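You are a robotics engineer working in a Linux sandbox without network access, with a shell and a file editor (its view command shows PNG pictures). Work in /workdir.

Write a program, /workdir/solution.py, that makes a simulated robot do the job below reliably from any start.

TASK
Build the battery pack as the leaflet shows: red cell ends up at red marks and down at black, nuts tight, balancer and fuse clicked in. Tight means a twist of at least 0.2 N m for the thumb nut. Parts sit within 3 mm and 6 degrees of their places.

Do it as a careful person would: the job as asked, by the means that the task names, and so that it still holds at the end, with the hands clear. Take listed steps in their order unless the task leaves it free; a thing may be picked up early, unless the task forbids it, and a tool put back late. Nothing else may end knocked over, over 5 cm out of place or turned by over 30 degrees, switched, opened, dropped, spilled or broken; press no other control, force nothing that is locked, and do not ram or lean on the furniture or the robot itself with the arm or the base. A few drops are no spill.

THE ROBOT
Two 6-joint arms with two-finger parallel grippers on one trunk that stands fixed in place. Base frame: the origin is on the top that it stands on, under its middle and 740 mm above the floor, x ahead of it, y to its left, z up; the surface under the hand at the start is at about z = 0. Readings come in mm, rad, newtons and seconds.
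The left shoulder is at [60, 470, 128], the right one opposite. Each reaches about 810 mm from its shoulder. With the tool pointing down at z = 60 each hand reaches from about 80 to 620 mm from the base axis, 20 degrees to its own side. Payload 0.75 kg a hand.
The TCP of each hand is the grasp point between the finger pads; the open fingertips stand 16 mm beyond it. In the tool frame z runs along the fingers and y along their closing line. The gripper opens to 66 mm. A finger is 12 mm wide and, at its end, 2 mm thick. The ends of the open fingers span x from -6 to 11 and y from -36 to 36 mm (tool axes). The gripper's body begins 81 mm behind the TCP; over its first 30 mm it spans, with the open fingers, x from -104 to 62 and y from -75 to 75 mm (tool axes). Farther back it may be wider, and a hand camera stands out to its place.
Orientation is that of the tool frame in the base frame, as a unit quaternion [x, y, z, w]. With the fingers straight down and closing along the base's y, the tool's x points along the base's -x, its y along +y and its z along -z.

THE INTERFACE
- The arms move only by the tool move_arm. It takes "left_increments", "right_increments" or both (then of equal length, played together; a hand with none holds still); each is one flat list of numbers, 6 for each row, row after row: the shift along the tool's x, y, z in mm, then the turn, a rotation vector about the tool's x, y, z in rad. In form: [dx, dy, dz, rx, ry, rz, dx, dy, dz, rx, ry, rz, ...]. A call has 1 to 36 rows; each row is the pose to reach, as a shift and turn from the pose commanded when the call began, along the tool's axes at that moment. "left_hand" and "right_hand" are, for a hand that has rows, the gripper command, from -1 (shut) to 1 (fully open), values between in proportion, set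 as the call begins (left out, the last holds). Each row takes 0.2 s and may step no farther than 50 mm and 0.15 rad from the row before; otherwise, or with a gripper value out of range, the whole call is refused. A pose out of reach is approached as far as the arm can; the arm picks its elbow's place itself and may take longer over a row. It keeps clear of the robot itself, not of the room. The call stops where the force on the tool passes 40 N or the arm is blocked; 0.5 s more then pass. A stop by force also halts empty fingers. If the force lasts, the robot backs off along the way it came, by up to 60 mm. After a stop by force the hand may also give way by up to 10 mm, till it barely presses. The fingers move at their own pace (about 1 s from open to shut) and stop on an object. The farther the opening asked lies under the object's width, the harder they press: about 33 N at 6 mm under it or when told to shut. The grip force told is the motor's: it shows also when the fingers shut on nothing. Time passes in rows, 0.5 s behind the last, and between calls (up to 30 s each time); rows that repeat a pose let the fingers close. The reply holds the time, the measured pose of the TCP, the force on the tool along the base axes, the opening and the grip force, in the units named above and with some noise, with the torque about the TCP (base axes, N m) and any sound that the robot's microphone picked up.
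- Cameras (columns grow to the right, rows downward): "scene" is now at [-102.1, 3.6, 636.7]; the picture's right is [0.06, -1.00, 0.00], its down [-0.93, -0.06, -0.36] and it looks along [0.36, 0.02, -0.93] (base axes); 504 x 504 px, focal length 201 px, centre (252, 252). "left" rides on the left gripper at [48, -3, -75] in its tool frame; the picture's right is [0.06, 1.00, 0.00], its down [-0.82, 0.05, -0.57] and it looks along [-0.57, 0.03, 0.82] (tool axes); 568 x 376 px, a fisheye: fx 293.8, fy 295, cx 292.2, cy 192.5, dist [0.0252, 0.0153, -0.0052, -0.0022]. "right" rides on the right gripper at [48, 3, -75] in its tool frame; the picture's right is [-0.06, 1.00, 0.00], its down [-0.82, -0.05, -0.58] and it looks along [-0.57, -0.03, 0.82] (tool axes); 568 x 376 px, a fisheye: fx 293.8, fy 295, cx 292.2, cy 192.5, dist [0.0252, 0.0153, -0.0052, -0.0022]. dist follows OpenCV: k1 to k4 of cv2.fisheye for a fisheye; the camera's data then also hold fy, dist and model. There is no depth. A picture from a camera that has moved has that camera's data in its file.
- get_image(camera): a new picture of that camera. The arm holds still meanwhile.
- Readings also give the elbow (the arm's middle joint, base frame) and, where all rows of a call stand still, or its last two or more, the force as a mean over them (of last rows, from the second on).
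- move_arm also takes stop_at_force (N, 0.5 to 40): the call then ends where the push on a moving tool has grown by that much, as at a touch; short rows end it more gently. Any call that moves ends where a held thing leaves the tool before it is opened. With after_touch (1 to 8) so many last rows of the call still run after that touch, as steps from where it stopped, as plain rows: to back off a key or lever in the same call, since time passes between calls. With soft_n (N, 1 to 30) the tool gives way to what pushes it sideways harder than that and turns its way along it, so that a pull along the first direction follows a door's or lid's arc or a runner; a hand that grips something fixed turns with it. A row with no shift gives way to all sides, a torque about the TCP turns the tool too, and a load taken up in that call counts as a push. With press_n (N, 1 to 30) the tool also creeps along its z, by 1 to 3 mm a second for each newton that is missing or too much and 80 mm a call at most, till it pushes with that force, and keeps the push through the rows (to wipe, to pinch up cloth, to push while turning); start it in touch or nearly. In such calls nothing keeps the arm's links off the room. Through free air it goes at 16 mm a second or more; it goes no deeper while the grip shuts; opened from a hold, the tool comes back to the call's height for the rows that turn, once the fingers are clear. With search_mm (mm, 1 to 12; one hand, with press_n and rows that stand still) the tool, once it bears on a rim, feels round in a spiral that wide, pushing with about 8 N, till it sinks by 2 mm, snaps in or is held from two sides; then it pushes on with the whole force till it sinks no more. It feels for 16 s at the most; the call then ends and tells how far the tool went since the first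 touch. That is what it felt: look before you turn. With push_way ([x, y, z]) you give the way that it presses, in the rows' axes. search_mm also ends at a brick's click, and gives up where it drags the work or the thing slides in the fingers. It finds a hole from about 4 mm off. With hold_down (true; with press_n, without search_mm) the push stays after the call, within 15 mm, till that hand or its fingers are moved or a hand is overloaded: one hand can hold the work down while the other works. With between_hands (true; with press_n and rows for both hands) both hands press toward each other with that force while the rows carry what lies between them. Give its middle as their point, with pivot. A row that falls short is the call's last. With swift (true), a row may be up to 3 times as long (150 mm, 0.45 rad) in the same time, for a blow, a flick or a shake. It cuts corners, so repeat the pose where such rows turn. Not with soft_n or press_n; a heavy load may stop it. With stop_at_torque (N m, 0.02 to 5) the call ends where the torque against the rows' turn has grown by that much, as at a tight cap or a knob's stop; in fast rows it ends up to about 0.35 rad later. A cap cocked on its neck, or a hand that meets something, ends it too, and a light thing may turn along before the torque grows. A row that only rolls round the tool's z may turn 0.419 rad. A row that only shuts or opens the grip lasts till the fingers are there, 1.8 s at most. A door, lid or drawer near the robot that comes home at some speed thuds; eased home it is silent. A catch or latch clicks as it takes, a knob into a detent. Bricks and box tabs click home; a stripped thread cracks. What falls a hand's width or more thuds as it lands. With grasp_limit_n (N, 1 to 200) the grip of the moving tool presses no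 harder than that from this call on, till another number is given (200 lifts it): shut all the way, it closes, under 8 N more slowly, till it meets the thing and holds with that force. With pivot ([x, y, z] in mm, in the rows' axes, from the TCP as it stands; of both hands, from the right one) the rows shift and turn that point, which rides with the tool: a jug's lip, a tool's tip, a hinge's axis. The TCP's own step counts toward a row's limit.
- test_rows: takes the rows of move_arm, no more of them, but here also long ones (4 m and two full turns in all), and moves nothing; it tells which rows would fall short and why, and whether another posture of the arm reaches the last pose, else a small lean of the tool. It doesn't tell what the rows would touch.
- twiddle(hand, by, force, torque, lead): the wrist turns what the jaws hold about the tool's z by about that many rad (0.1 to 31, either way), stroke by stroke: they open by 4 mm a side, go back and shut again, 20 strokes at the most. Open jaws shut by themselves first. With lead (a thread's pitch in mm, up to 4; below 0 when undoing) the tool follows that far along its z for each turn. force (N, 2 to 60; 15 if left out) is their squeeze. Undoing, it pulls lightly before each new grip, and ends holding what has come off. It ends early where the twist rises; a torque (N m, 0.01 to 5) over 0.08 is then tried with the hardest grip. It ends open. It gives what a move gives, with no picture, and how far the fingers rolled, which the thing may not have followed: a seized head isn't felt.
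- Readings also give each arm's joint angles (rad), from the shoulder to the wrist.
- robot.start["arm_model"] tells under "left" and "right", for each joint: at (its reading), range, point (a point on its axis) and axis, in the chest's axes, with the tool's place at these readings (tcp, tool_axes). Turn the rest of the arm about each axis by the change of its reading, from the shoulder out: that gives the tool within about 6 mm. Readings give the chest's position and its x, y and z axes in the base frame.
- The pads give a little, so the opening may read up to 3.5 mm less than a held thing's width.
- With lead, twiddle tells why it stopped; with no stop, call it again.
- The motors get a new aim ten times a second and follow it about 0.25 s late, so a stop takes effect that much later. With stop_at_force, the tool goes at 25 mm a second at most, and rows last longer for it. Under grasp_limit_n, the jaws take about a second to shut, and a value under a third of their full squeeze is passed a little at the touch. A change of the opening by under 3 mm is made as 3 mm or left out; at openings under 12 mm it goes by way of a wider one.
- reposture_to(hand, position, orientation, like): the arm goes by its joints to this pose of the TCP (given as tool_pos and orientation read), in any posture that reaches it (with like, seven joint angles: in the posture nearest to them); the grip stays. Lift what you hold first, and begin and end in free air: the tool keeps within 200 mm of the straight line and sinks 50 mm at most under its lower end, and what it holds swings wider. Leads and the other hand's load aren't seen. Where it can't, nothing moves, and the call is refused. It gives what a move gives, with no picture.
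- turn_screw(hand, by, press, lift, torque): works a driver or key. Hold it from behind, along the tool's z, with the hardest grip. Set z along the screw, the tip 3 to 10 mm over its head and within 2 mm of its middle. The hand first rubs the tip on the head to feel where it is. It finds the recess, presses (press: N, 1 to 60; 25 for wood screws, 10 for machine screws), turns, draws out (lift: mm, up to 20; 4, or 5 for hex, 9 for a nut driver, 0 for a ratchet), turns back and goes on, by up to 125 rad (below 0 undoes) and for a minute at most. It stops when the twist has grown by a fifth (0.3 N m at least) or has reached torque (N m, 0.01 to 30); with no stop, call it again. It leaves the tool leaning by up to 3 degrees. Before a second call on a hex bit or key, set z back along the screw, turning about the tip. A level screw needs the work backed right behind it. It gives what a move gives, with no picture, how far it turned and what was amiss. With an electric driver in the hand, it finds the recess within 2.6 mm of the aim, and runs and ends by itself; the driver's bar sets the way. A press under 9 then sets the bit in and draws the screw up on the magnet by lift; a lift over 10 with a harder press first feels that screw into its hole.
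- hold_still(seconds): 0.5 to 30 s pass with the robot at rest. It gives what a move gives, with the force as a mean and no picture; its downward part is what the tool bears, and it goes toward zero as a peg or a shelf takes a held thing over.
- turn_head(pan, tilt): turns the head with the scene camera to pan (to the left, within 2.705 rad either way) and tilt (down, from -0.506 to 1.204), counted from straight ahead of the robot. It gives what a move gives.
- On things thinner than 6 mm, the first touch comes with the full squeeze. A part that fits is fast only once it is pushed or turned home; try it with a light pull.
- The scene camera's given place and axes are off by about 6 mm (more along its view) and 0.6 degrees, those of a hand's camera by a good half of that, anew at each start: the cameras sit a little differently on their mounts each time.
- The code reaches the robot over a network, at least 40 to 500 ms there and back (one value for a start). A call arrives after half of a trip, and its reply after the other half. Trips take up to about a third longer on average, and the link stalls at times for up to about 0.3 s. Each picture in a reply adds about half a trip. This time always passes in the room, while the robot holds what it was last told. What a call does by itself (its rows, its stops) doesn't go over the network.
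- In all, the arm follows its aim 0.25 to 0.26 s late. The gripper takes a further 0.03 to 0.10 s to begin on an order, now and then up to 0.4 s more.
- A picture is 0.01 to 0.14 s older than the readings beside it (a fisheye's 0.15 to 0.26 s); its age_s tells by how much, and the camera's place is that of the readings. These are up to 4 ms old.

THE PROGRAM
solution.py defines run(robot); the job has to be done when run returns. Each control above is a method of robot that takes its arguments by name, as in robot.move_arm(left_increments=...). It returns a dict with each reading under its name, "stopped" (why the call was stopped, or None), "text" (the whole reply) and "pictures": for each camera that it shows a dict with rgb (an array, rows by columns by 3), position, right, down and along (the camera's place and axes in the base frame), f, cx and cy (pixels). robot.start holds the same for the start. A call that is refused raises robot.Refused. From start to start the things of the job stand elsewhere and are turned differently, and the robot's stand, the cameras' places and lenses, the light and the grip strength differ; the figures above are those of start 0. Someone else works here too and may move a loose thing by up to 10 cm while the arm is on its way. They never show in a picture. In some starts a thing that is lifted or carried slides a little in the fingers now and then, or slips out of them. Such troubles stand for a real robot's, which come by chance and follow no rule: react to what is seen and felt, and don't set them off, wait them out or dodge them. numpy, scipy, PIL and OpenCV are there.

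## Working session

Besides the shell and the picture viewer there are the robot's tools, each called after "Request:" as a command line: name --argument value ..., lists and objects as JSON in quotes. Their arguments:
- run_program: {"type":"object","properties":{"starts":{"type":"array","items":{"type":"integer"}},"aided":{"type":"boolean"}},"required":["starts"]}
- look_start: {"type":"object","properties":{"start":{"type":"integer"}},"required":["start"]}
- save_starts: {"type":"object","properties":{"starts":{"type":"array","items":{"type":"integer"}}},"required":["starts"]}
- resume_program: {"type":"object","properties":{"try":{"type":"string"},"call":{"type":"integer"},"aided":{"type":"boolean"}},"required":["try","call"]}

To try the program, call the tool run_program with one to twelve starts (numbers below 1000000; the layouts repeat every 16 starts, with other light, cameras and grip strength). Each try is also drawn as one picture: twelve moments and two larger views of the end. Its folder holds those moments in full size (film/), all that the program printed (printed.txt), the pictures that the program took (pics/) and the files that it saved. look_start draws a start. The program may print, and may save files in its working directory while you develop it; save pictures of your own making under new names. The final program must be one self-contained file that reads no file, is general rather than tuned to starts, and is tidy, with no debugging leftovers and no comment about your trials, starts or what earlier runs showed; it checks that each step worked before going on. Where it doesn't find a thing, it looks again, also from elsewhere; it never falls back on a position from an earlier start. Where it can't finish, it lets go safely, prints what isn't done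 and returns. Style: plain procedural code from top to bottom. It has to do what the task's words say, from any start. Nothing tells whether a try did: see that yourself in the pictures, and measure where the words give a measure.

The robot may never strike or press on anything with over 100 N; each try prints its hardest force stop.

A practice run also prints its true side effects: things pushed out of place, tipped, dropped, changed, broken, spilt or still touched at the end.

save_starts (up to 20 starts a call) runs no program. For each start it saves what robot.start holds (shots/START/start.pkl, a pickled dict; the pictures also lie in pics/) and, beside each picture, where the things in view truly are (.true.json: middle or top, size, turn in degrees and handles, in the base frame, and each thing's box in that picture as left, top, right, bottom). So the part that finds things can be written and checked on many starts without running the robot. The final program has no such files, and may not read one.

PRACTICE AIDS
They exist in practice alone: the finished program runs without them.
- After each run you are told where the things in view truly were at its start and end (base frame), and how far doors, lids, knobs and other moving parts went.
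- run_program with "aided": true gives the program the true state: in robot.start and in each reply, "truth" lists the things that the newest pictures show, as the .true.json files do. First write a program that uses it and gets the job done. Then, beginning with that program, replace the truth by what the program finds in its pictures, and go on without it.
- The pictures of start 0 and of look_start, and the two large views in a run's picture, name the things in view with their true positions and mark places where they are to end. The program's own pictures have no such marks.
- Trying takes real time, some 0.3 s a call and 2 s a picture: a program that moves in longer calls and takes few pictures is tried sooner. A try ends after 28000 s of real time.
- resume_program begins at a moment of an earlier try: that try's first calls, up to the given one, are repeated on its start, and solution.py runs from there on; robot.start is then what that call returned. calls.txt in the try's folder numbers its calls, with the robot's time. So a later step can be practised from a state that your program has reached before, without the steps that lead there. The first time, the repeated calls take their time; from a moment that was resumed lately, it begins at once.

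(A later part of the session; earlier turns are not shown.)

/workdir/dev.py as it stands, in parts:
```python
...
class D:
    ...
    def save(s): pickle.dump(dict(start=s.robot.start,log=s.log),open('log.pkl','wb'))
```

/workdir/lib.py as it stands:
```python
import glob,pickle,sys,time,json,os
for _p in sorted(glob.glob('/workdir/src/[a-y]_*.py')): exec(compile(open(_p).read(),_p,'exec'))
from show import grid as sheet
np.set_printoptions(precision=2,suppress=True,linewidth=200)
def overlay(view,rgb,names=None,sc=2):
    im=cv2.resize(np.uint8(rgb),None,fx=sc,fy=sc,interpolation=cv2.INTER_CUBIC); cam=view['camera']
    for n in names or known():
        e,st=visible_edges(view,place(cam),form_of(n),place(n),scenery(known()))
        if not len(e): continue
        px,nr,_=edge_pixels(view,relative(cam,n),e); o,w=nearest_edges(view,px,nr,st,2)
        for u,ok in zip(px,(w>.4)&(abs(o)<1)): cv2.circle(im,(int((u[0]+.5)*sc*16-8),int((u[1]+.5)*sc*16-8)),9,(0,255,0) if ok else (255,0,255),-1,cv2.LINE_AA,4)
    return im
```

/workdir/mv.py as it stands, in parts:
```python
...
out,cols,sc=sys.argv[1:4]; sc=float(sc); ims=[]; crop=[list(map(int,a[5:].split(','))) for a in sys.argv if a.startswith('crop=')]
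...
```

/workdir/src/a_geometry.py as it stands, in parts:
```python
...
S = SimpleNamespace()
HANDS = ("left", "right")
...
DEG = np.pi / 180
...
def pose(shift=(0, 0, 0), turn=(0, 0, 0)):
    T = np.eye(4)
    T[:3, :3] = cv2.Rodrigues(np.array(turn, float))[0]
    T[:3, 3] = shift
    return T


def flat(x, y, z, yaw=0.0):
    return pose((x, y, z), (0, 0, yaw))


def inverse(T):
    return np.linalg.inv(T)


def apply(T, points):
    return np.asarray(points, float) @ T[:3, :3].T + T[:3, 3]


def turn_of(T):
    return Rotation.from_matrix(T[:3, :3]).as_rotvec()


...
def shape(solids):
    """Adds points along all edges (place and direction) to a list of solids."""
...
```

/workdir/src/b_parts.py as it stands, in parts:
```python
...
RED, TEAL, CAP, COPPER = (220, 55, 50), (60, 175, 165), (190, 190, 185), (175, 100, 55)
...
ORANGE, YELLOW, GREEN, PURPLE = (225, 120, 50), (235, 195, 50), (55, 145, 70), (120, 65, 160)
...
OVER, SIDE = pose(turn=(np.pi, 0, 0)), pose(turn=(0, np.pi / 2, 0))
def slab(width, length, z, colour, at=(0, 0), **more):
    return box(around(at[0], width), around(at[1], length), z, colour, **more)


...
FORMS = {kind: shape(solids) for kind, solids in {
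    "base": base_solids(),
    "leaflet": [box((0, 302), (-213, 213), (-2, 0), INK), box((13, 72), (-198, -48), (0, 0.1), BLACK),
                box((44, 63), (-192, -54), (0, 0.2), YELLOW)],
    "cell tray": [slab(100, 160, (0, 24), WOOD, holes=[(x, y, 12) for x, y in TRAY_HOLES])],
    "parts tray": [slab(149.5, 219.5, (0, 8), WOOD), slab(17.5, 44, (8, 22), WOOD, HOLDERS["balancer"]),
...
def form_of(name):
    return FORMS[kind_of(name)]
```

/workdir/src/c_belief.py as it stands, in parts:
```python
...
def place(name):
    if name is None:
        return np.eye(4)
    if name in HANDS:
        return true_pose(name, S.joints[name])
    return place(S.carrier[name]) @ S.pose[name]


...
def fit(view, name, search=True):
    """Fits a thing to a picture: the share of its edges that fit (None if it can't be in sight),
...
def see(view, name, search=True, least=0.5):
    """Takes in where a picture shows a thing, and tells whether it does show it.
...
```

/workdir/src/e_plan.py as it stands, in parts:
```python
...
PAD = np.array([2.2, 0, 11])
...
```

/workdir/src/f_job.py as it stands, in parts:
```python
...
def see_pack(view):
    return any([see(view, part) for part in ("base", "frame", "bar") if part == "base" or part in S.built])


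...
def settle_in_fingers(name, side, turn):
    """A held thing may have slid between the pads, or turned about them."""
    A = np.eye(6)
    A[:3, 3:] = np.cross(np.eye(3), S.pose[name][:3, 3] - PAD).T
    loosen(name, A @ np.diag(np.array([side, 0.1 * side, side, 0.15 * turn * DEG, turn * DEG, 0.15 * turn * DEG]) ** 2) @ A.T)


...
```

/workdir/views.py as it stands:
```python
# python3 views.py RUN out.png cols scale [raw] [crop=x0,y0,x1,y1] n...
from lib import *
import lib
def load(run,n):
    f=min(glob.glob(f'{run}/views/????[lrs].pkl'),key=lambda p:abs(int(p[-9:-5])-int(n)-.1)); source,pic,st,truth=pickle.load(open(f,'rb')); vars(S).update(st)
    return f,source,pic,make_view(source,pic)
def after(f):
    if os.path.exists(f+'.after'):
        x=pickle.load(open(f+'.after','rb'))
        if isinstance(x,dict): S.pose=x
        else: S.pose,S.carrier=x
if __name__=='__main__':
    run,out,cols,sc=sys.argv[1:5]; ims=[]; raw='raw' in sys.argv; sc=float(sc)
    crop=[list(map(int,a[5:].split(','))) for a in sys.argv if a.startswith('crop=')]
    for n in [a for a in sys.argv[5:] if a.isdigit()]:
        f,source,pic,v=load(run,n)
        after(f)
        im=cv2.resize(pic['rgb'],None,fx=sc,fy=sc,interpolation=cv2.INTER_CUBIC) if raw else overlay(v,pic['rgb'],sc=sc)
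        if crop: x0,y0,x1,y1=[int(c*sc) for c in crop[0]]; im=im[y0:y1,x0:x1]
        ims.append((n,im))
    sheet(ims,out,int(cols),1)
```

```bash
cd /workdir && cat t26.py; cat sh.sh; cat > t29.py <<'E'
import sys,glob,pickle,numpy as np,os
sys.argv+=[]
exec(''.join(open(p).read() for p in sorted(glob.glob('/workdir/src/[a-y]_*.py'))))
np.set_printoptions(precision=1,suppress=True,linewidth=200)
TN={'balancer':'balancer module','fuse':'fuse'}
for run in sorted(glob.glob(f'runs/{sys.argv[1]}*')):
    for f in sorted(glob.glob(run+'/views/*.pkl'))[-45:]:
        if not os.path.exists(f+'.after'): continue
        src,pic,st,truth=pickle.load(open(f,'rb')); after,car=pickle.load(open(f+'.after','rb'))
        vars(S).update(st)
        for n in TN:
            if st['carrier'][n] in HANDS and car[n] in HANDS:
                S.pose=st['pose']; a=place(n); t0=np.degrees(turn_of(S.pose[n]@OVER@flat(0,0,0,0)))
                S.pose=after; b=place(n); B=place('base')
                t=[t for t in truth if t['name']==TN[n]]
                tl=lambda T:np.degrees(np.arccos(T[2,2]))
                if t: print(run[5:],os.path.basename(f)[:5],f'{n:8s} gap',st['gap'][car[n]],f'z {b[2,3]:.0f} tilt before {tl(a):.1f} after {tl(b):.1f} true',t[0]['tilt'],'hand tilt %.1f'%(180-tl(place(car[n]))), 'xy err',apply(b,(0,0,(form_of(n)["high"][2]-1)/2))[:2]-t[0]['centre'][:2])
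E
export OMP_NUM_THREADS=1; python3 t29.py 028
```

```text
# true pose of a module against its seat, call by call
import pickle,sys,numpy as np
d=f'runs/{sys.argv[1]}'; a,b=int(sys.argv[2]),int(sys.argv[3]); nm=sys.argv[4]; B=None
for n,f,k,o in pickle.load(open(d+'/calls.pkl','rb')):
    tr=o.get('truth') or []; B=([t for t in tr if t['name']=='pack base'] or [B])[0]
    if a<=n<=b:
        h='left' if 'left_increments' in k else 'right'; p=o[h+'_tool_pos']
        for t in [t for t in tr if t['name'].startswith(nm)]:
            y=np.radians(B['yaw']+90); v=np.array(t['centre'][:2])-B['centre'][:2]; v=np.array([[np.cos(y),np.sin(y)],[-np.sin(y),np.cos(y)]])@v-(-36,-55 if nm=='fuse' else 55)
            print(n,k.get('press_n',''),p,'F',o[h+'_contact_force'],'off',v.round(1),t['foot_top_z'],'yaw',(t['yaw']-B['yaw']+90)%180-90,'tilt',t['tilt'],B['centre'][:2],o.get('heard',''))
#!/bin/bash
# sh.sh RUN_startN from to
awk -v a=$2 -v b=${3:-99999} 'match($0,/^ +[[<]([0-9]+)/,m){n=m[1]+0} n>=a&&n<=b' runs/$1/printed.txt | grep -vE 'offsets|out of sight|^ *$' | sed -E "s/TRUE pack base \[([^]]*)\] \[[^]]*\]/B \1/; s/TRUE clamp bar/bar/; s/TRUE thumb nut/nut/g; s/move //; s/\.0([], ;])/\1/g; s/'(left|right)_hand'/h/; s/(\.[0-9]{3})[0-9]+/\1/g; s/ +/ /g; s/\([0-9.]+s\)//; s/'stop_at_torque'/tq/" | cut -c1-${W:-200}
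028_start29 0595r balancer gap 12.9 z 49 tilt before 1.0 after 0.9 true 2 hand tilt 22.7 xy err [-8.8 -2.9]
028_start29 0597r balancer gap 12.9 z 32 tilt before 0.2 after 0.2 true 0 hand tilt 23.6 xy err [-8.9 -2.8]
028_start29 0606r balancer gap 12.9 z 15 tilt before 3.1 after 5.1 true 9 hand tilt 25.7 xy err [-9.2 -2.1]
028_start29 0609r balancer gap 12.9 z 58 tilt before 0.2 after 1.3 true 2 hand tilt 30.3 xy err [-9.1 -3.5]
028_start29 0611r balancer gap 12.9 z 30 tilt before 0.3 after 0.4 true 1 hand tilt 31.2 xy err [-9.3 -3.3]
028_start29 0621r balancer gap 12.9 z 17 tilt before 3.7 after 2.1 true 2 hand tilt 35.1 xy err [-9.6 -3.4]
028_start29 0624r balancer gap 13.0 z 31 tilt before 3.2 after 11.9 true 12 hand tilt 33.8 xy err [-8.9 -3.6]
028_start29 0626r balancer gap 12.9 z 31 tilt before 0.3 after 0.4 true 0 hand tilt 21.8 xy err [-8.8 -3.5]
028_start29 0632r balancer gap 12.9 z 12 tilt before 6.4 after 3.0 true 1 hand tilt 28.0 xy err [-9.4 -2.7]
028_start29 0645r fuse     gap 10.9 z 51 tilt before 0.5 after 3.8 true 0 hand tilt 0.5 xy err [-9.6 -4. ]
028_start29 0647r fuse     gap 10.9 z 29 tilt before 0.1 after 0.6 true 3 hand tilt 3.3 xy err [-9.8 -3.5]
028_start29 0657r fuse     gap 10.9 z 13 tilt before 2.2 after 0.3 true 1 hand tilt 6.0 xy err [-9.4 -3.8]
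028_start31 0601r balancer gap 42.8 z 47 tilt before 1.3 after 3.2 true 4 hand tilt 0.6 xy err [-2.5 -0.1]
028_start31 0603r balancer gap 42.8 z 34 tilt before 0.3 after 0.2 true 0 hand tilt 3.2 xy err [-2.9 -0.5]
028_start31 0611r balancer gap 42.8 z 14 tilt before 0.0 after 4.1 true 2 hand tilt 3.3 xy err [-2.9 -0.2]
028_start31 0624r fuse     gap 27.9 z 53 tilt before 0.8 after 7.0 true 1 hand tilt 0.6 xy err [-2.5 -0.7]
028_start31 0626r fuse     gap 27.9 z 29 tilt before 0.2 after 0.2 true 6 hand tilt 6.6 xy err [-2.3 -0.2]
028_start31 0634r fuse     gap 27.9 z 16 tilt before 0.3 after 0.2 true 6 hand tilt 7.0 xy err [-2.6 -0.2]
028_start31 0637r fuse     gap 27.9 z 47 tilt before 0.7 after 0.8 true 6 hand tilt 7.6 xy err [-1.2 -1.3]
028_start31 0639r fuse     gap 27.9 z 30 tilt before 0.4 after 0.4 true 6 hand tilt 7.4 xy err [-1.9 -0.7]
028_start31 0646r fuse     gap 27.9 z 15 tilt before 2.8 after 2.6 true 8 hand tilt 9.6 xy err [-1.  -0.8]
028_start31 0649r fuse     gap 27.9 z 47 tilt before 3.0 after 2.6 true 5 hand tilt 6.4 xy err [ 0.1 -1.3]
028_start31 0651r fuse     gap 27.9 z 30 tilt before 0.3 after 0.9 true 6 hand tilt 8.2 xy err [-0.4 -1. ]
028_start31 0663r fuse     gap 27.9 z 23 tilt before 1.5 after 1.2 true 6 hand tilt 7.6 xy err [ 0.4 -1.2]
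028_start31 0666r fuse     gap 27.9 z 42 tilt before 1.3 after 1.3 true 5 hand tilt 7.1 xy err [ 2.5 -1.3]
028_start31 0668r fuse     gap 27.9 z 30 tilt before 0.6 after 0.9 true 6 hand tilt 8.5 xy err [ 3.7 -0.5]
028_start31 0676r fuse     gap 27.9 z 22 tilt before 0.2 after 0.4 true 6 hand tilt 8.0 xy err [ 3.8 -0.5]
028_start31 0679r fuse     gap 27.9 z 47 tilt before 0.7 after 0.5 true 6 hand tilt 7.6 xy err [2.9 1.4]
028_start31 0681r fuse     gap 27.9 z 32 tilt before 0.2 after 0.3 true 6 hand tilt 8.0 xy err [2.8 0.7]
028_start31 0688r fuse     gap 27.9 z 15 tilt before 3.7 after 8.5 true 3 hand tilt 9.1 xy err [2.1 3. ]
028_start31 0691r fuse     gap 27.9 z 54 tilt before 0.8 after 2.0 true 7 hand tilt 16.3 xy err [2.1 4.7]
028_start31 0693r fuse     gap 27.9 z 30 tilt before 0.1 after 0.1 true 5 hand tilt 14.2 xy err [1.7 4.8]
028_start31 0702r fuse     gap 27.9 z 13 tilt before 2.7 after 1.6 true 4 hand tilt 16.3 xy err [1.6 5.4]
028_start32 0604r balancer gap 12.9 z 48 tilt before 1.2 after 1.3 true 1 hand tilt 11.0 xy err [ 2.1 -1.2]
028_start32 0606r balancer gap 12.9 z 30 tilt before 0.5 after 0.5 true 1 hand tilt 12.0 xy err [ 2.3 -0.9]
028_start32 0615r balancer gap 12.9 z 16 tilt before 1.7 after 0.4 true 1 hand tilt 13.9 xy err [ 1.2 -0.9]
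028_start32 0618r balancer gap 12.9 z 33 tilt before 2.8 after 1.2 true 1 hand tilt 11.7 xy err [ 1.6 -1.2]
028_start32 0620r balancer gap 12.9 z 33 tilt before 0.4 after 0.4 true 1 hand tilt 10.2 xy err [ 1.6 -1.5]
028_start32 0631r balancer gap 12.9 z 13 tilt before 3.1 after 0.3 true 0 hand tilt 13.7 xy err [ 1.7 -1.6]
028_start32 0645r fuse     gap 10.8 z 50 tilt before 0.6 after 4.1 true 1 hand tilt 0.8 xy err [ 2.4 -0.6]
028_start32 0647r fuse     gap 10.8 z 32 tilt before 0.6 after 0.8 true 3 hand tilt 3.0 xy err [ 2.6 -1.5]
028_start32 0656r fuse     gap 10.8 z 13 tilt before 2.9 after 0.8 true 1 hand tilt 6.6 xy err [ 2.3 -1. ]
028_start33 0552l balancer gap 12.9 z 57 tilt before 1.3 after 2.8 true 2 hand tilt 22.9 xy err [-0.4 -2.8]
028_start33 0554l balancer gap 12.9 z 31 tilt before 0.2 after 0.2 true 2 hand tilt 25.6 xy err [-0.3 -3.3]
028_start33 0561l balancer gap 12.9 z 12 tilt before 2.0 after 2.9 true 0 hand tilt 24.2 xy err [ 0.  -3.4]
028_start33 0575r fuse     gap 11.0 z 45 tilt before 1.3 after 4.0 true 1 hand tilt 1.4 xy err [-0.8 -2.4]
028_start33 0577r fuse     gap 11.0 z 37 tilt before 0.3 after 1.1 true 4 hand tilt 2.8 xy err [-1.  -3.7]
028_start33 0584r fuse     gap 11.0 z 16 tilt before 2.7 after 2.1 true 4 hand tilt 4.3 xy err [-1.1 -4. ]
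028_start34 0570r balancer gap 12.9 z 46 tilt before 0.7 after 2.3 true 1 hand tilt 23.6 xy err [4.3 2. ]
028_start34 0572r balancer gap 12.9 z 27 tilt before 0.6 after 0.6 true 1 hand tilt 25.3 xy err [4.1 2.2]
028_start34 0583r balancer gap 12.9 z 13 tilt before 3.5 after 0.5 true 1 hand tilt 29.3 xy err [3.8 1.5]
028_start34 0596r fuse     gap 10.9 z 53 tilt before 0.6 after 0.8 true 1 hand tilt 1.1 xy err [3.1 1.4]
028_start34 0598r fuse     gap 10.9 z 31 tilt before 0.2 after 1.6 true 1 hand tilt 0.5 xy err [2.7 1.5]
028_start34 0604r fuse     gap 10.9 z 15 tilt before 0.3 after 1.2 true 1 hand tilt 1.5 xy err [3.1 0.4]
028_start35 0506r balancer gap 12.7 z 43 tilt before 1.6 after 0.8 true 1 hand tilt 22.5 xy err [-2.  -1.4]
028_start35 0508r balancer gap 12.7 z 31 tilt before 0.2 after 0.1 true 0 hand tilt 23.3 xy err [-1.8 -1.7]
028_start35 0523r balancer gap 12.7 z 13 tilt before 3.4 after 0.5 true 0 hand tilt 26.7 xy err [-2.7 -1.4]
028_start35 0536r fuse     gap 10.9 z 52 tilt before 1.1 after 2.5 true 1 hand tilt 1.0 xy err [-3.  -1.8]
028_start35 0538r fuse     gap 10.9 z 29 tilt before 0.5 after 0.9 true 3 hand tilt 1.5 xy err [-2.5 -1.9]
028_start35 0544r fuse     gap 10.8 z 13 tilt before 3.8 after 1.5 true 1 hand tilt 5.5 xy err [-2.4 -2. ]
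028_start36 0535r balancer gap 13.0 z 50 tilt before 0.7 after 2.0 true 1 hand tilt 11.8 xy err [0.3 1.3]
028_start36 0537r balancer gap 13.0 z 29 tilt before 0.7 after 1.0 true 1 hand tilt 12.9 xy err [0.5 1.5]
028_start36 0545r balancer gap 12.7 z 13 tilt before 3.5 after 0.4 true 1 hand tilt 17.1 xy err [-0.4  1.1]
028_start36 0558r fuse     gap 10.9 z 49 tilt before 0.7 after 4.7 true 2 hand tilt 0.5 xy err [1. 1.]
028_start36 0560r fuse     gap 10.9 z 31 tilt before 0.2 after 0.4 true 4 hand tilt 4.2 xy err [1.1 1.4]
028_start36 0568r fuse     gap 10.9 z 13 tilt before 0.7 after 0.9 true 3 hand tilt 3.5 xy err [1.1 0.7]
028_start37 0574r balancer gap 42.8 z 50 tilt before 1.2 after 1.0 true 1 hand tilt 1.0 xy err [ 0.1 -3.7]
028_start37 0576r balancer gap 42.8 z 33 tilt before 0.2 after 0.3 true 1 hand tilt 0.2 xy err [ 0.  -3.4]
028_start37 0587r balancer gap 42.8 z 14 tilt before 0.7 after 1.8 true 1 hand tilt 1.1 xy err [-0.2 -3.4]
028_start37 0606r fuse     gap 10.9 z 51 tilt before 0.6 after 1.4 true 2 hand tilt 1.1 xy err [ 0.6 -2.8]
028_start37 0608r fuse     gap 10.9 z 35 tilt before 0.4 after 0.1 true 0 hand tilt 1.9 xy err [ 0.9 -3.9]
028_start37 0619r fuse     gap 10.8 z 15 tilt before 0.8 after 1.2 true 1 hand tilt 1.9 xy err [ 0.8 -4.1]
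028_start38 0544r balancer gap 12.8 z 46 tilt before 1.7 after 1.0 true 1 hand tilt 22.6 xy err [-2.9 -0.2]
028_start38 0546r balancer gap 12.8 z 29 tilt before 0.4 after 0.6 true 1 hand tilt 23.0 xy err [-3.4 -0.2]
028_start38 0559r balancer gap 12.8 z 12 tilt before 9.2 after 3.3 true 3 hand tilt 32.8 xy err [-3.4  1.3]
028_start38 0572r fuse     gap 10.9 z 52 tilt before 0.5 after 3.5 true 1 hand tilt 0.7 xy err [-3.4 -0.7]
028_start38 0574r fuse     gap 10.9 z 29 tilt before 0.6 after 0.8 true 4 hand tilt 2.3 xy err [-3.8 -0.9]
028_start38 0584r fuse     gap 10.9 z 15 tilt before 1.1 after 3.9 true 2 hand tilt 2.7 xy err [-4.3 -0.7]
028_start38 0587r fuse     gap 10.9 z 49 tilt before 1.0 after 0.3 true 4 hand tilt 5.4 xy err [-3.1 -0.7]
028_start38 0589r fuse     gap 10.9 z 30 tilt before 0.4 after 0.7 true 4 hand tilt 4.7 xy err [-3.3 -0.7]
028_start38 0598r fuse     gap 10.9 z 12 tilt before 0.5 after 1.2 true 2 hand tilt 4.9 xy err [-4.  -0.1]
```

```bash
cd /workdir && cat mv.py; export OMP_NUM_THREADS=1; python3 mv.py a 3 4 crop=220,130,370,270 028_36:558 028_32:645 028_31:624; python3 mv.py b 3 4 raw crop=220,130,370,270 028_36:558 028_32:645 028_31:624; python3 -c "
from PIL import Image
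a=Image.open('v/a.png');b=Image.open('v/b.png');c=Image.new('RGB',(a.width,a.height*2));c.paste(a,(0,0));c.paste(b,(0,a.height));c.save('v/c.png');print(c.size)"
```

```text
# mv.py out cols scale [raw] [crop=] RUN_start:n ...
from views import *
out,cols,sc=sys.argv[1:4]; sc=float(sc); ims=[]; crop=[list(map(int,a[5:].split(','))) for a in sys.argv if a.startswith('crop=')]
for a in sys.argv[4:]:
    if ':' not in a: continue
    r,ns=a.split(':')
    for n in ns.split(','):
        f,source,pic,v=load('runs/'+r.replace('_','_start'),n)
        if 'before' not in sys.argv: after(f)
        im=cv2.resize(pic['rgb'],None,fx=sc,fy=sc,interpolation=cv2.INTER_CUBIC) if 'raw' in sys.argv else overlay(v,pic['rgb'],sc=sc)
        if crop: x0,y0,x1,y1=[int(c*sc) for c in crop[0]]; im=im[y0:y1,x0:x1]
        ims.append((f'{r}:{n}',im))
sheet(ims,'v/'+out+'.png',int(cols),1)
(1800, 1120)
```

View /workdir/v/c.png

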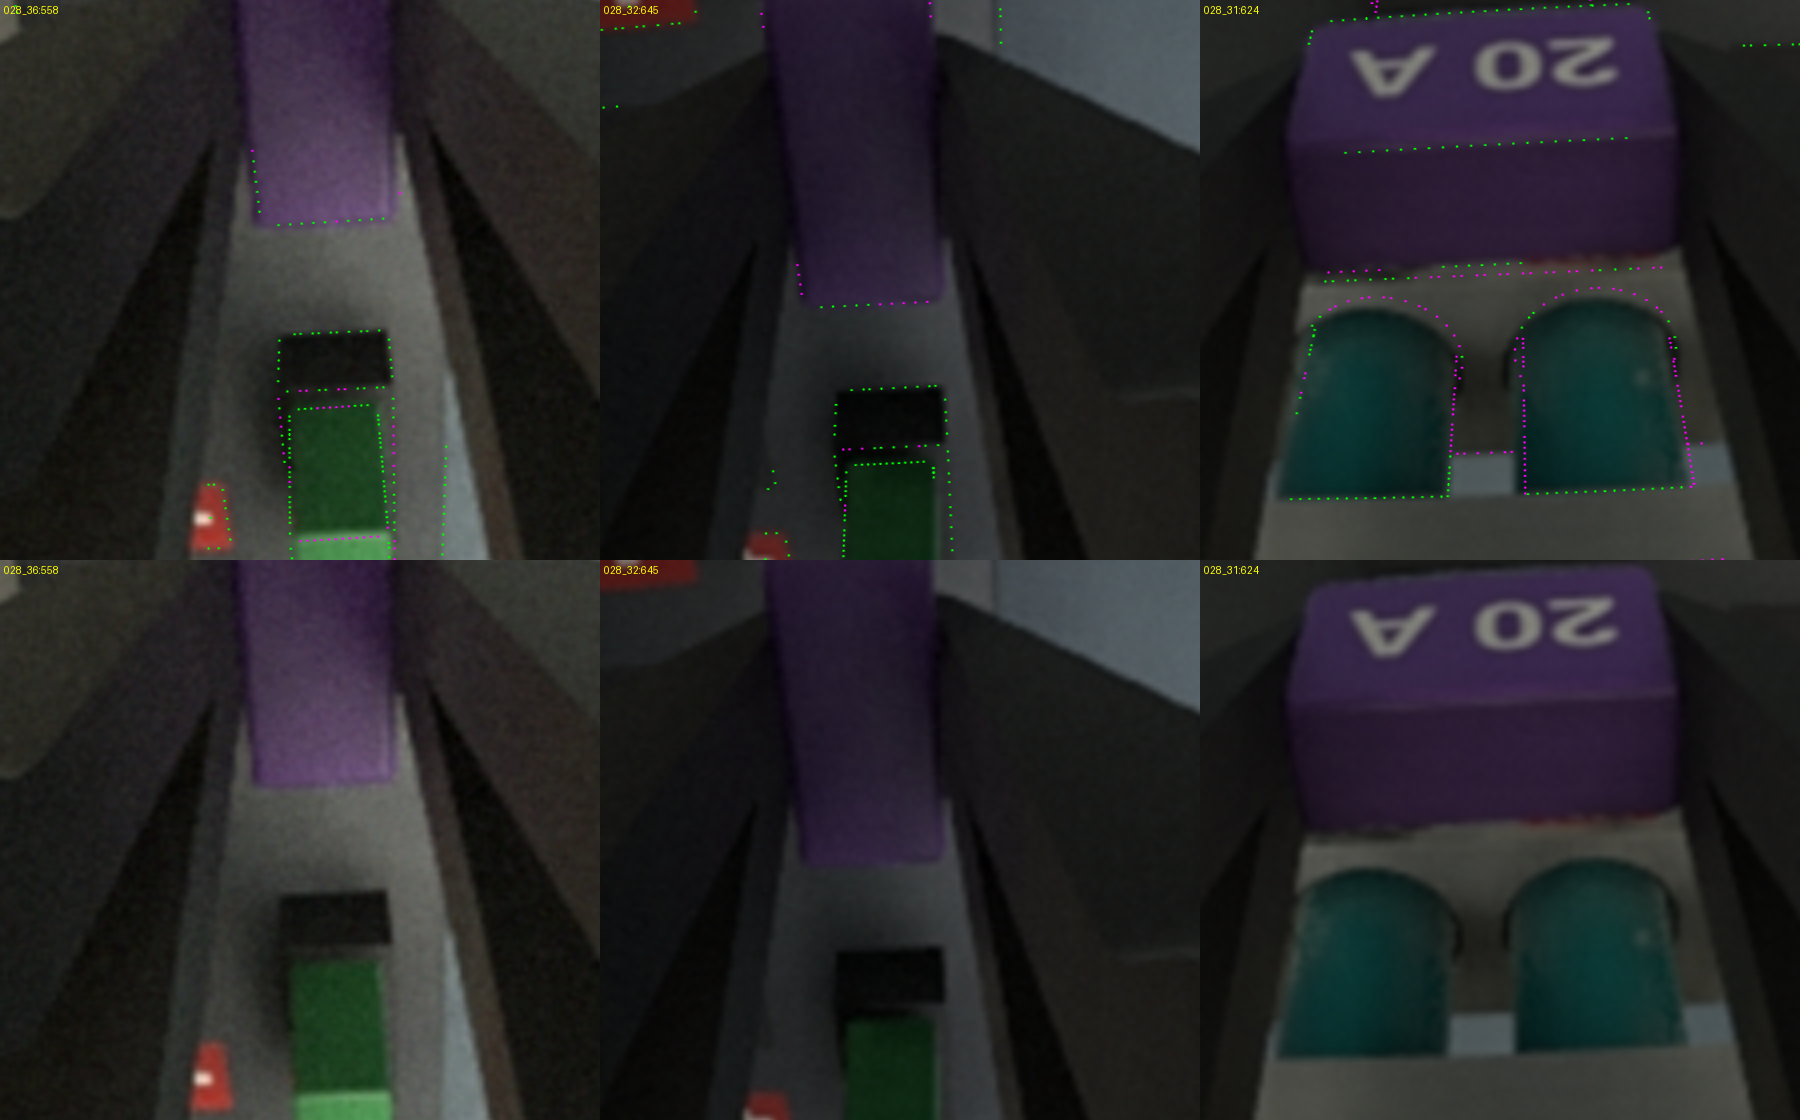

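```bash
cd /workdir && cat views.py | head -40; cat > t30.py <<'E'
from views import *
import views
cases={'fuse':'29:645 31:624 32:645 33:575 34:596 35:536 36:558 37:606 38:572','balancer':'29:595 31:601 32:604 33:552 34:570 35:506 36:535 37:574 38:544'}
for name,(w,l,z0,z1,col,b) in (('fuse',(11.6,28.4,12,31,PURPLE,(3,20))),('balancer',(13.6,43.4,12,39,GREEN,(4,30)))):
  for sh0,sh1,turn in ((0,0,4),(0.4,0.4,4),(0.8,0.4,4),(0.8,0.8,4),(0.4,0.4,0.5),(0.8,0.4,0.5)):
    FORMS[name]=shape([slab(w,l,(z0+sh0,z1-sh1),col),slab(*b,(0,z0+sh0),CAP)]); out=[];zs=[]
    for c in cases[name].split():
        r,n=c.split(':'); f,source,pic,v=load('runs/028_start'+r,n)
        A=S.pose[name].copy(); see_pack(v); settle_in_fingers(name,2,turn); ok=see(v,name,least=0.55)
        D=S.pose[name]@inverse(A); out.append(turn_of(D)[1]/DEG if ok else np.nan); zs.append((apply(D,PAD)-PAD)[2])
    print(name,sh0,sh1,turn,np.round(out,1),'z',np.round(zs,1))
E
export OMP_NUM_THREADS=1; python3 t30.py
```

```text
# python3 views.py RUN out.png cols scale [raw] [crop=x0,y0,x1,y1] n...
from lib import *
import lib
def load(run,n):
    f=min(glob.glob(f'{run}/views/????[lrs].pkl'),key=lambda p:abs(int(p[-9:-5])-int(n)-.1)); source,pic,st,truth=pickle.load(open(f,'rb')); vars(S).update(st)
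    return f,source,pic,make_view(source,pic)
def after(f):
    if os.path.exists(f+'.after'):
        x=pickle.load(open(f+'.after','rb'))
        if isinstance(x,dict): S.pose=x
        else: S.pose,S.carrier=x
if __name__=='__main__':
    run,out,cols,sc=sys.argv[1:5]; ims=[]; raw='raw' in sys.argv; sc=float(sc)
    crop=[list(map(int,a[5:].split(','))) for a in sys.argv if a.startswith('crop=')]
    for n in [a for a in sys.argv[5:] if a.isdigit()]:
        f,source,pic,v=load(run,n)
        after(f)
        im=cv2.resize(pic['rgb'],None,fx=sc,fy=sc,interpolation=cv2.INTER_CUBIC) if raw else overlay(v,pic['rgb'],sc=sc)
        if crop: x0,y0,x1,y1=[int(c*sc) for c in crop[0]]; im=im[y0:y1,x0:x1]
        ims.append((n,im))
    sheet(ims,out,int(cols),1)
fuse 0 0 4 [ 3.1  7.   3.6  2.7  nan  1.7  4.3 -1.2  2. ] z [ 0.7  1.5  2.   0.5  0.  -0.2  2.4  2.5  0.8]
fuse 0.4 0.4 4 [ 4.1  3.1  4.3  3.8  nan  2.3  4.9 -0.5  2.9] z [ 0.9  0.5  1.2  0.7  0.  -0.9  1.6  2.4  0.6]
fuse 0.8 0.4 4 [ nan  8.9  5.3  4.3  nan  2.6  5.2 -0.   3.2] z [-0.   0.6  2.4  0.7  0.  -1.2  1.4  3.   0.4]
fuse 0.8 0.8 4 [ 5.   9.3  6.   4.9  nan -1.   2.2  nan  3.5] z [ 0.4 -0.5  2.5  0.6  0.  -2.1 -0.1 -0.  -0.2]
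fuse 0.4 0.4 0.5 [ nan  7.8  4.  -0.4  nan  2.1  1.2 -0.4  2.8] z [-0.   0.2  1.3  0.1  0.  -0.9  0.6  2.8  0.6]
fuse 0.8 0.4 0.5 [ 4.2  8.6  3.8 -0.   nan  2.3  1.6 -0.1  3.1] z [ 0.8  0.4  1.3  0.2  0.  -1.2  0.6  2.6  0.4]
balancer 0 0 4 [-0.3  3.   0.3 -0.8  2.  -0.9  1.3  0.1 -0.5] z [ 0.7  0.5  0.4  0.9  4.3 -0.1  0.7  0.6  0.1]
balancer 0.4 0.4 4 [-0.5  8.2  0.9  0.9  0.2  0.3 -0.8  1.4  0.2] z [ 0.7  2.6 -0.6  1.2  4.4 -0.5  0.1  0.7 -1.3]
balancer 0.8 0.4 4 [-0.5  3.4  1.1  1.4  2.1  0.3 -0.5  5.3 -0.7] z [ 0.8  0.2 -0.9  0.2  3.9 -0.6 -0.2  4.3  0.1]
balancer 0.8 0.8 4 [-0.5  3.8 -0.1  1.5  2.   0.3 -0.1  5.7 -0.7] z [ 0.4 -0.1 -1.2 -0.4  3.6 -0.9 -1.   3.6 -0.3]
balancer 0.4 0.4 0.5 [-0.5  8.2  0.8 -0.4  0.2  0.3 -0.7  1.4  0.1] z [ 0.7  2.5 -0.6 -0.   4.4 -0.5  0.   0.7 -1.2]
balancer 0.8 0.4 0.5 [-0.5  3.4  1.   1.3  0.2  0.3 -0.4  5.2 -0.7] z [ 0.7  0.1 -0.9  0.3  4.3 -0.6 -0.3  4.2  0.1]
```

```bash
cd /workdir && cat > t30.py <<'E'
from views import *
import views
cases={'fuse':'29:645 31:624 32:645 33:575 34:596 35:536 36:558 37:606 38:572','balancer':'29:595 31:601 32:604 33:552 34:570 35:506 36:535 37:574 38:544'}
for name,(w,l,z0,z1,col,b) in (('fuse',(11.6,28.4,12,31,PURPLE,(3,20))),):
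  for sh0,sh1,dl in ((0,0,0),(-0.5,0,0),(-1,0,0),(0,-0.5,0),(0,-1,0),(-1,-1,0),(0,0,0.6),(0,0,-0.6),(-1,1,0)):
    FORMS[name]=shape([slab(w+dl,l+dl,(z0+sh0,z1-sh1),col),slab(*b,(0,z0+sh0),CAP)]); out=[];zs=[];sh=[]
    for c in cases[name].split():
        r,n=c.split(':'); f,source,pic,v=load('runs/028_start'+r,n)
        A=S.pose[name].copy(); see_pack(v); settle_in_fingers(name,2,4); sh.append(fit(v,name)[0]); ok=see(v,name,least=0.4)
        D=S.pose[name]@inverse(A); out.append(turn_of(D)[1]/DEG if ok else np.nan); zs.append((apply(D,PAD)-PAD)[2])
    print(name,sh0,sh1,dl,np.round(out,1),'z',np.round(zs,1),np.round(100*np.array(sh)))
E
export OMP_NUM_THREADS=1; python3 t30.py;  python3 mv.py a 3 3 crop=200,40,400,220 028_36:558 028_32:645 028_33:575; python3 mv.py b 3 3 raw crop=200,40,400,220 028_36:558 028_32:645 028_33:575; python3 -c "
from PIL import Image
a=Image.open('v/a.png');b=Image.open('v/b.png').point(lambda v:min(255,v*2));c=Image.new('RGB',(a.width,a.height*2));c.paste(a,(0,0));c.paste(b,(0,a.height));c.save('v/c.png');print(c.size)"
```

```text
fuse 0 0 0 [ 3.1  1.3  3.6  2.7  1.   1.7  4.3 -1.2  2. ] z [ 0.7 -1.3  2.   0.5 -0.1 -0.2  2.4  2.5  0.8] [57. 69. 68. 61. 45. 66. 85. 57. 75.]
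fuse -0.5 0 0 [ 2.5  1.   3.3 -2.2  0.6  1.1  3.9 -1.6  1.9] z [ 0.4 -0.6  2.  -2.   0.1 -0.1  2.5  2.1  1.4] [56. 66. 70. 70. 49. 75. 73. 58. 78.]
fuse -1 0 0 [ 2.   6.   2.9 -1.7  0.1  0.7  0.2 -2.   1.2] z [0.3 3.1 2.2 2.2 0.4 0.1 2.1 1.8 1. ] [58. 66. 70. 64. 41. 66. 74. 55. 74.]
fuse 0 -0.5 0 [ 2.5  0.9  3.3 -2.2  0.6  1.1  4.  -1.7  1.6] z [ 0.8 -0.2  2.5 -1.5  0.6  0.5  3.   2.5  1.4] [58. 65. 70. 70. 49. 68. 87. 55. 75.]
fuse 0 -1 0 [ 1.9  0.1  2.9 -2.6  0.2  0.7  3.6 -2.1  1.2] z [ 1.1  0.2  3.2 -1.3  1.3  1.   3.8  2.6  1.7] [57. 58. 69. 66. 42. 76. 88. 56. 73.]
fuse -1 -1 0 [ 1.   5.   1.8 -2.7  nan -0.1  2.8 -2.9 -6.2] z [0.5 5.  2.6 2.3 0.  1.5 3.9 1.9 1.2] [59. 63. 63. 64. 41. 74. 88. 57. 64.]
fuse 0 0 0.6 [ 3.8  2.1  3.9 -0.9  nan  1.8  1.4 -0.7  2.6] z [3.9 1.3 3.4 1.8 0.  1.  3.  5.5 3.2] [60. 57. 59. 62. 39. 70. 67. 55. 80.]
fuse 0 0 -0.6 [2.  6.2 3.3 1.9 0.4 1.3 0.9 1.2 2. ] z [-3.5 -0.3 -0.3 -2.6 -1.5 -1.6  0.1 -2.3  0.2] [55. 68. 68. 67. 40. 64. 79. 52. 67.]
fuse -1 1 0 [ 3.1  7.3  3.7 -0.7  1.  -2.2  0.9 -1.2  2.3] z [-0.4  1.2  0.9  1.6 -1.  -1.5  0.8  1.6  0.4] [59. 74. 70. 68. 44. 62. 73. 57. 77.]
(1800, 1080)
```

View /workdir/v/c.png

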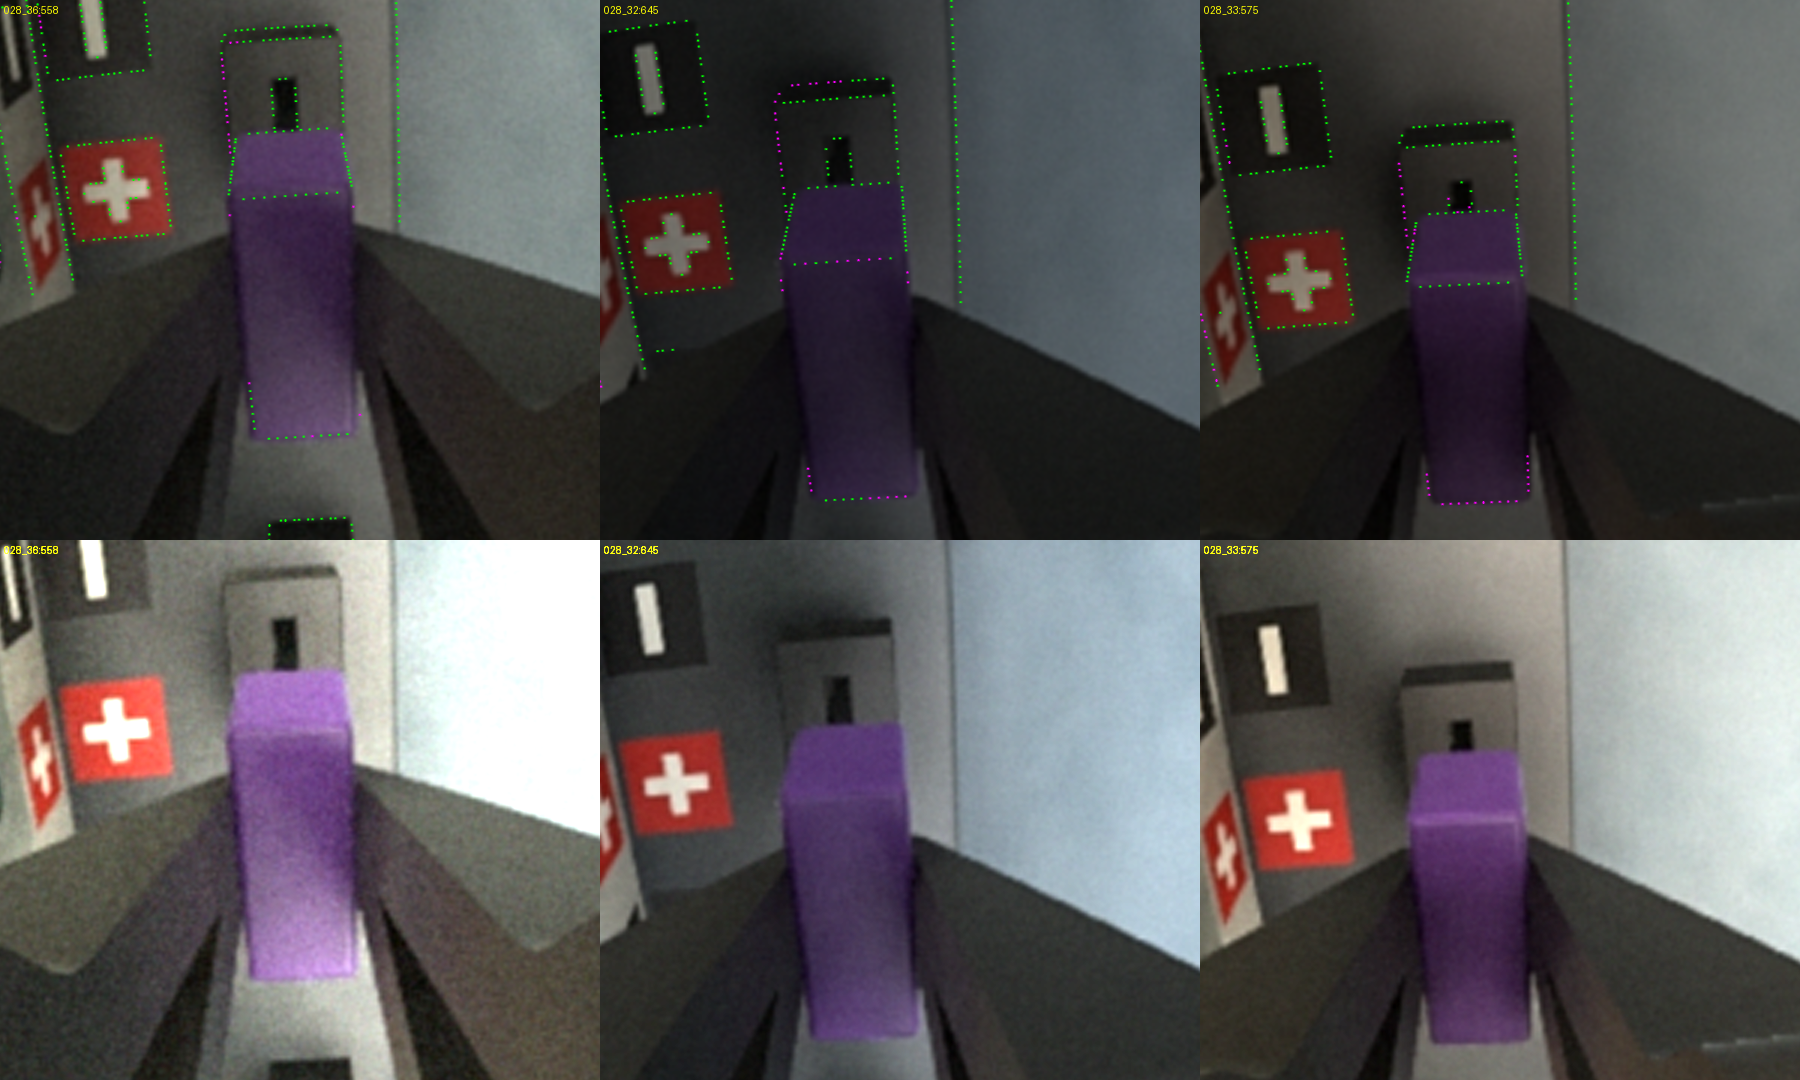

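```bash
cd /workdir && cat > t31.py <<'E'
import pickle,sys,glob,numpy as np,re
for d in sorted(glob.glob(f'runs/{sys.argv[1]}*')):
    log=pickle.load(open(d+'/calls.pkl','rb')); B=None; prev=None; line=''
    for n,f,k,o in log:
        tr=o.get('truth') or []; B=([t for t in tr if t['name']=='pack base'] or [B])[0]
        h='left' if 'left_increments' in k else 'right'
        def st(o):
            nm='fuse' if o[h+'_finger_gap']<11.8 or 20<o[h+'_finger_gap']<33 else 'balancer module'
            t=[t for t in o.get('truth') or [] if t['name']==nm]
            if not t: return '?'
            t=t[0]; y=np.radians(B['yaw']+90); v=np.array(t['centre'][:2])-B['centre'][:2]; v=np.array([[np.cos(y),np.sin(y)],[-np.sin(y),np.cos(y)]])@v-(-36,-55 if nm=='fuse' else 55)
            return f"{nm[0]}({v[0]:.0f},{v[1]:.0f}) z{t['foot_top_z'][0]:.0f} t{t['tilt']}"
        if 'press_n' in k:
            if 'press_n' not in prev[2]: print(line); line=f"{d[-2:]} {n} {st(prev[3])} F{prev[3][h+'_contact_force'][2]:.0f}"
            s=o['stopped'] or 'none'; s=re.sub(r'[^0-9a-z. ]','',s)
            m=re.search(r'(snap|sank|sunk|held|gave|drag|slid)',s)
            line+=f" | {k['press_n']}N dz{o[h+'_tool_pos'][2]-prev[3][h+'_tool_pos'][2]:.0f} {m.group(1) if m else s[:30]} {st(o)[1:]} {'SNAP' if 'snap' in str(o.get('heard')) else ''}"
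        prev=(n,f,k,o)
    print(line,end='')
E
python3 t31.py 028 | grep -v '^$'; python3 - <<'E'
import pickle,collections,re,glob
c=collections.Counter()
for d in glob.glob('/workdir/runs/028*'):
    for n,f,k,o in pickle.load(open(d+'/calls.pkl','rb')):
        if 'press_n' in k: c[re.sub(r'[\d.]+','#',str(o['stopped']))+' // '+re.sub(r'[\d.]+','#',' '.join(l for l in o['text'].split('\n') if not l.startswith(('left_','right_','time','chest','head','STOP','stop'))))[:200]]+=1
for k,v in c.most_common(): print(v,k[:420])
E
```

```text
29 603 b(1,0) z23 t0 F10 | 16N dz-5 sank (1,2) z16 t9  | 23N dz-1 sank (-0,2) z15 t9  | 30N dz-2 sank (-0,2) z15 t9 
29 620 b(1,0) z22 t0 F10 | 16N dz-4 none (0,0) z18 t2 
29 630 b(1,0) z23 t1 F9 | 16N dz-5 sank (0,0) z17 t2  | 23N dz-4 sank (1,0) z14 t1 SNAP
29 655 f(1,1) z23 t5 F9 | 16N dz-7 sank (-0,-1) z16 t6  | 23N dz-4 sank (-0,0) z14 t1 SNAP
31 610 b(0,0) z22 t1 F6 | 16N dz-8 sank (0,0) z14 t2 SNAP
31 633 f(-2,0) z20 t6 F10 | 16N dz-2 none (-1,0) z18 t6 
31 645 f(-2,0) z22 t6 F13 | 16N dz-4 none (-2,-1) z17 t8 
31 662 f(3,8) z24 t6 F16 | 16N dz0 none (3,8) z24 t6 
31 675 f(-0,6) z24 t6 F17 | 16N dz-0 none (1,5) z24 t6 
31 685 f(-1,5) z24 t6 F15 | 16N dz-6 sank (-2,0) z18 t7  | 23N dz-1 none (-2,-1) z16 t9  | 30N dz-2 none (-0,-0) z17 t3 
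31 700 f(0,2) z24 t5 F16 | 16N dz-6 sank (-1,0) z18 t5  | 23N dz-5 sank (-1,0) z14 t4 SNAP
32 614 b(-0,0) z22 t1 F11 | 16N dz-6 none (-0,-1) z18 t1 
32 630 b(-0,0) z22 t0 F12 | 16N dz-9 sank (-0,0) z14 t0 SNAP
32 654 f(1,2) z23 t4 F14 | 16N dz-7 sank (-0,-2) z16 t6  | 23N dz-5 sank (0,0) z14 t1 SNAP
33 560 b(1,-0) z19 t1 F9 | 16N dz-5 sank (0,1) z14 t0 SNAP
33 582 f(-2,3) z24 t3 F14 | 16N dz-9 sank (-0,-1) z15 t5  | 23N dz-1 sank (-0,-1) z14 t4 SNAP
34 581 b(-1,1) z23 t2 F12 | 16N dz-6 sank (-1,-0) z17 t3  | 23N dz-5 sank (-1,1) z14 t1 SNAP
34 603 f(0,2) z24 t1 F12 | 16N dz-10 sank (0,1) z14 t1 SNAP
35 521 b(0,0) z23 t1 F13 | 16N dz-4 sank (1,0) z18 t0  | 23N dz-5 sank (1,0) z14 t0 SNAP
35 542 f(1,2) z23 t4 F12 | 16N dz-7 sank (1,-1) z16 t6  | 23N dz-4 sank (-0,1) z14 t1 SNAP
36 542 b(-0,2) z23 t3 F13 | 16N dz-6 sank (-0,1) z18 t3  | 23N dz-1 none (0,-0) z18 t2  | 30N dz-4 sank (-0,1) z14 t1 SNAP
36 567 f(-1,-1) z21 t4 F13 | 16N dz-7 sank (-1,0) z14 t3 SNAP
37 586 b(-1,-0) z19 t0 F13 | 16N dz-5 sank (-1,-0) z14 t1 SNAP
37 617 f(-1,0) z22 t0 F14 | 16N dz-4 sank (-1,0) z18 t1  | 23N dz-4 sank (-1,0) z14 t1 SNAP
38 556 b(1,1) z24 t0 F12 | 16N dz-5 sank (-0,2) z18 t5  | 23N dz-2 sank (-0,2) z15 t7  | 30N dz-2 sank (1,1) z14 t3 SNAP
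38 583 f(-0,1) z22 t4 F8 | 16N dz-7 none (-0,1) z17 t2 
38 596 f(2,1) z25 t3 F13 | 16N dz-8 sank (-0,1) z17 t2  | 23N dz-4 sank (-0,1) z14 t2 SNAP
8 stopped in row # (right hand): it sank and bears again, or is held from two sides; the commanded pose is now the measured one // right joints allow a turn about the tool's z of: [#, -#] the right tool went since the first touch: [-#, #, -#]
6 stopped in row # (right hand): it sank and bears again, or is held from two sides; the commanded pose is now the measured one // right joints allow a turn about the tool's z of: [#, -#] the right tool went since the first touch: [-#, -#, -#]
6 stopped in row # (right hand): it sank and bears again, or is held from two sides; the commanded pose is now the measured one // right joints allow a turn about the tool's z of: [#, -#] the right tool went since the first touch: [#, #, -#] heard: snap
5 stopped in row # (right hand): it sank and bears again, or is held from two sides; the commanded pose is now the measured one // right joints allow a turn about the tool's z of: [#, -#] the right tool went since the first touch: [-#, #, -#] heard: snap
4 stopped in row # (right hand): it sank and bears again, or is held from two sides; the commanded pose is now the measured one // right joints allow a turn about the tool's z of: [#, -#] the right tool went since the first touch: [#, -#, -#] heard: snap
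2 None // right joints allow a turn about the tool's z of: [#, -#] the right tool went since the first touch: [#, -#, -#]
2 None // right joints allow a turn about the tool's z of: [#, -#] the right tool went since the first touch: [-#, -#, -#]
2 stopped in row # (right hand): it sank and bears again, or is held from two sides; the commanded pose is now the measured one // right joints allow a turn about the tool's z of: [#, -#] the right tool went since the first touch: [#, -#, -#]
2 None // right joints allow a turn about the tool's z of: [#, -#] the right tool went since the first touch: [#, #, -#]
2 None // right joints allow a turn about the tool's z of: [#, -#] the right tool went since the first touch: [-#, #, -#]
2 stopped in row # (right hand): it sank and bears again, or is held from two sides; the commanded pose is now the measured one // right joints allow a turn about the tool's z of: [#, -#] the right tool went since the first touch: [-#, -#, -#] heard: snap
1 None // right joints allow a turn about the tool's z of: [#, -#] the right tool went since the first touch: [-#, -#, #]
1 None // right joints allow a turn about the tool's z of: [#, -#] the right tool went since the first touch: [#, -#, #]
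1 stopped in row # (left hand): it sank and bears again, or is held from two sides; the commanded pose is now the measured one // left joints allow a turn about the tool's z of: [#, -#] the left tool went since the first touch: [#, #, -#] heard: snap
1 stopped in row # (right hand): it sank and bears again, or is held from two sides; the commanded pose is now the measured one // right joints allow a turn about the tool's z of: [#, -#] the right tool went since the first touch: [#, #, -#]
```

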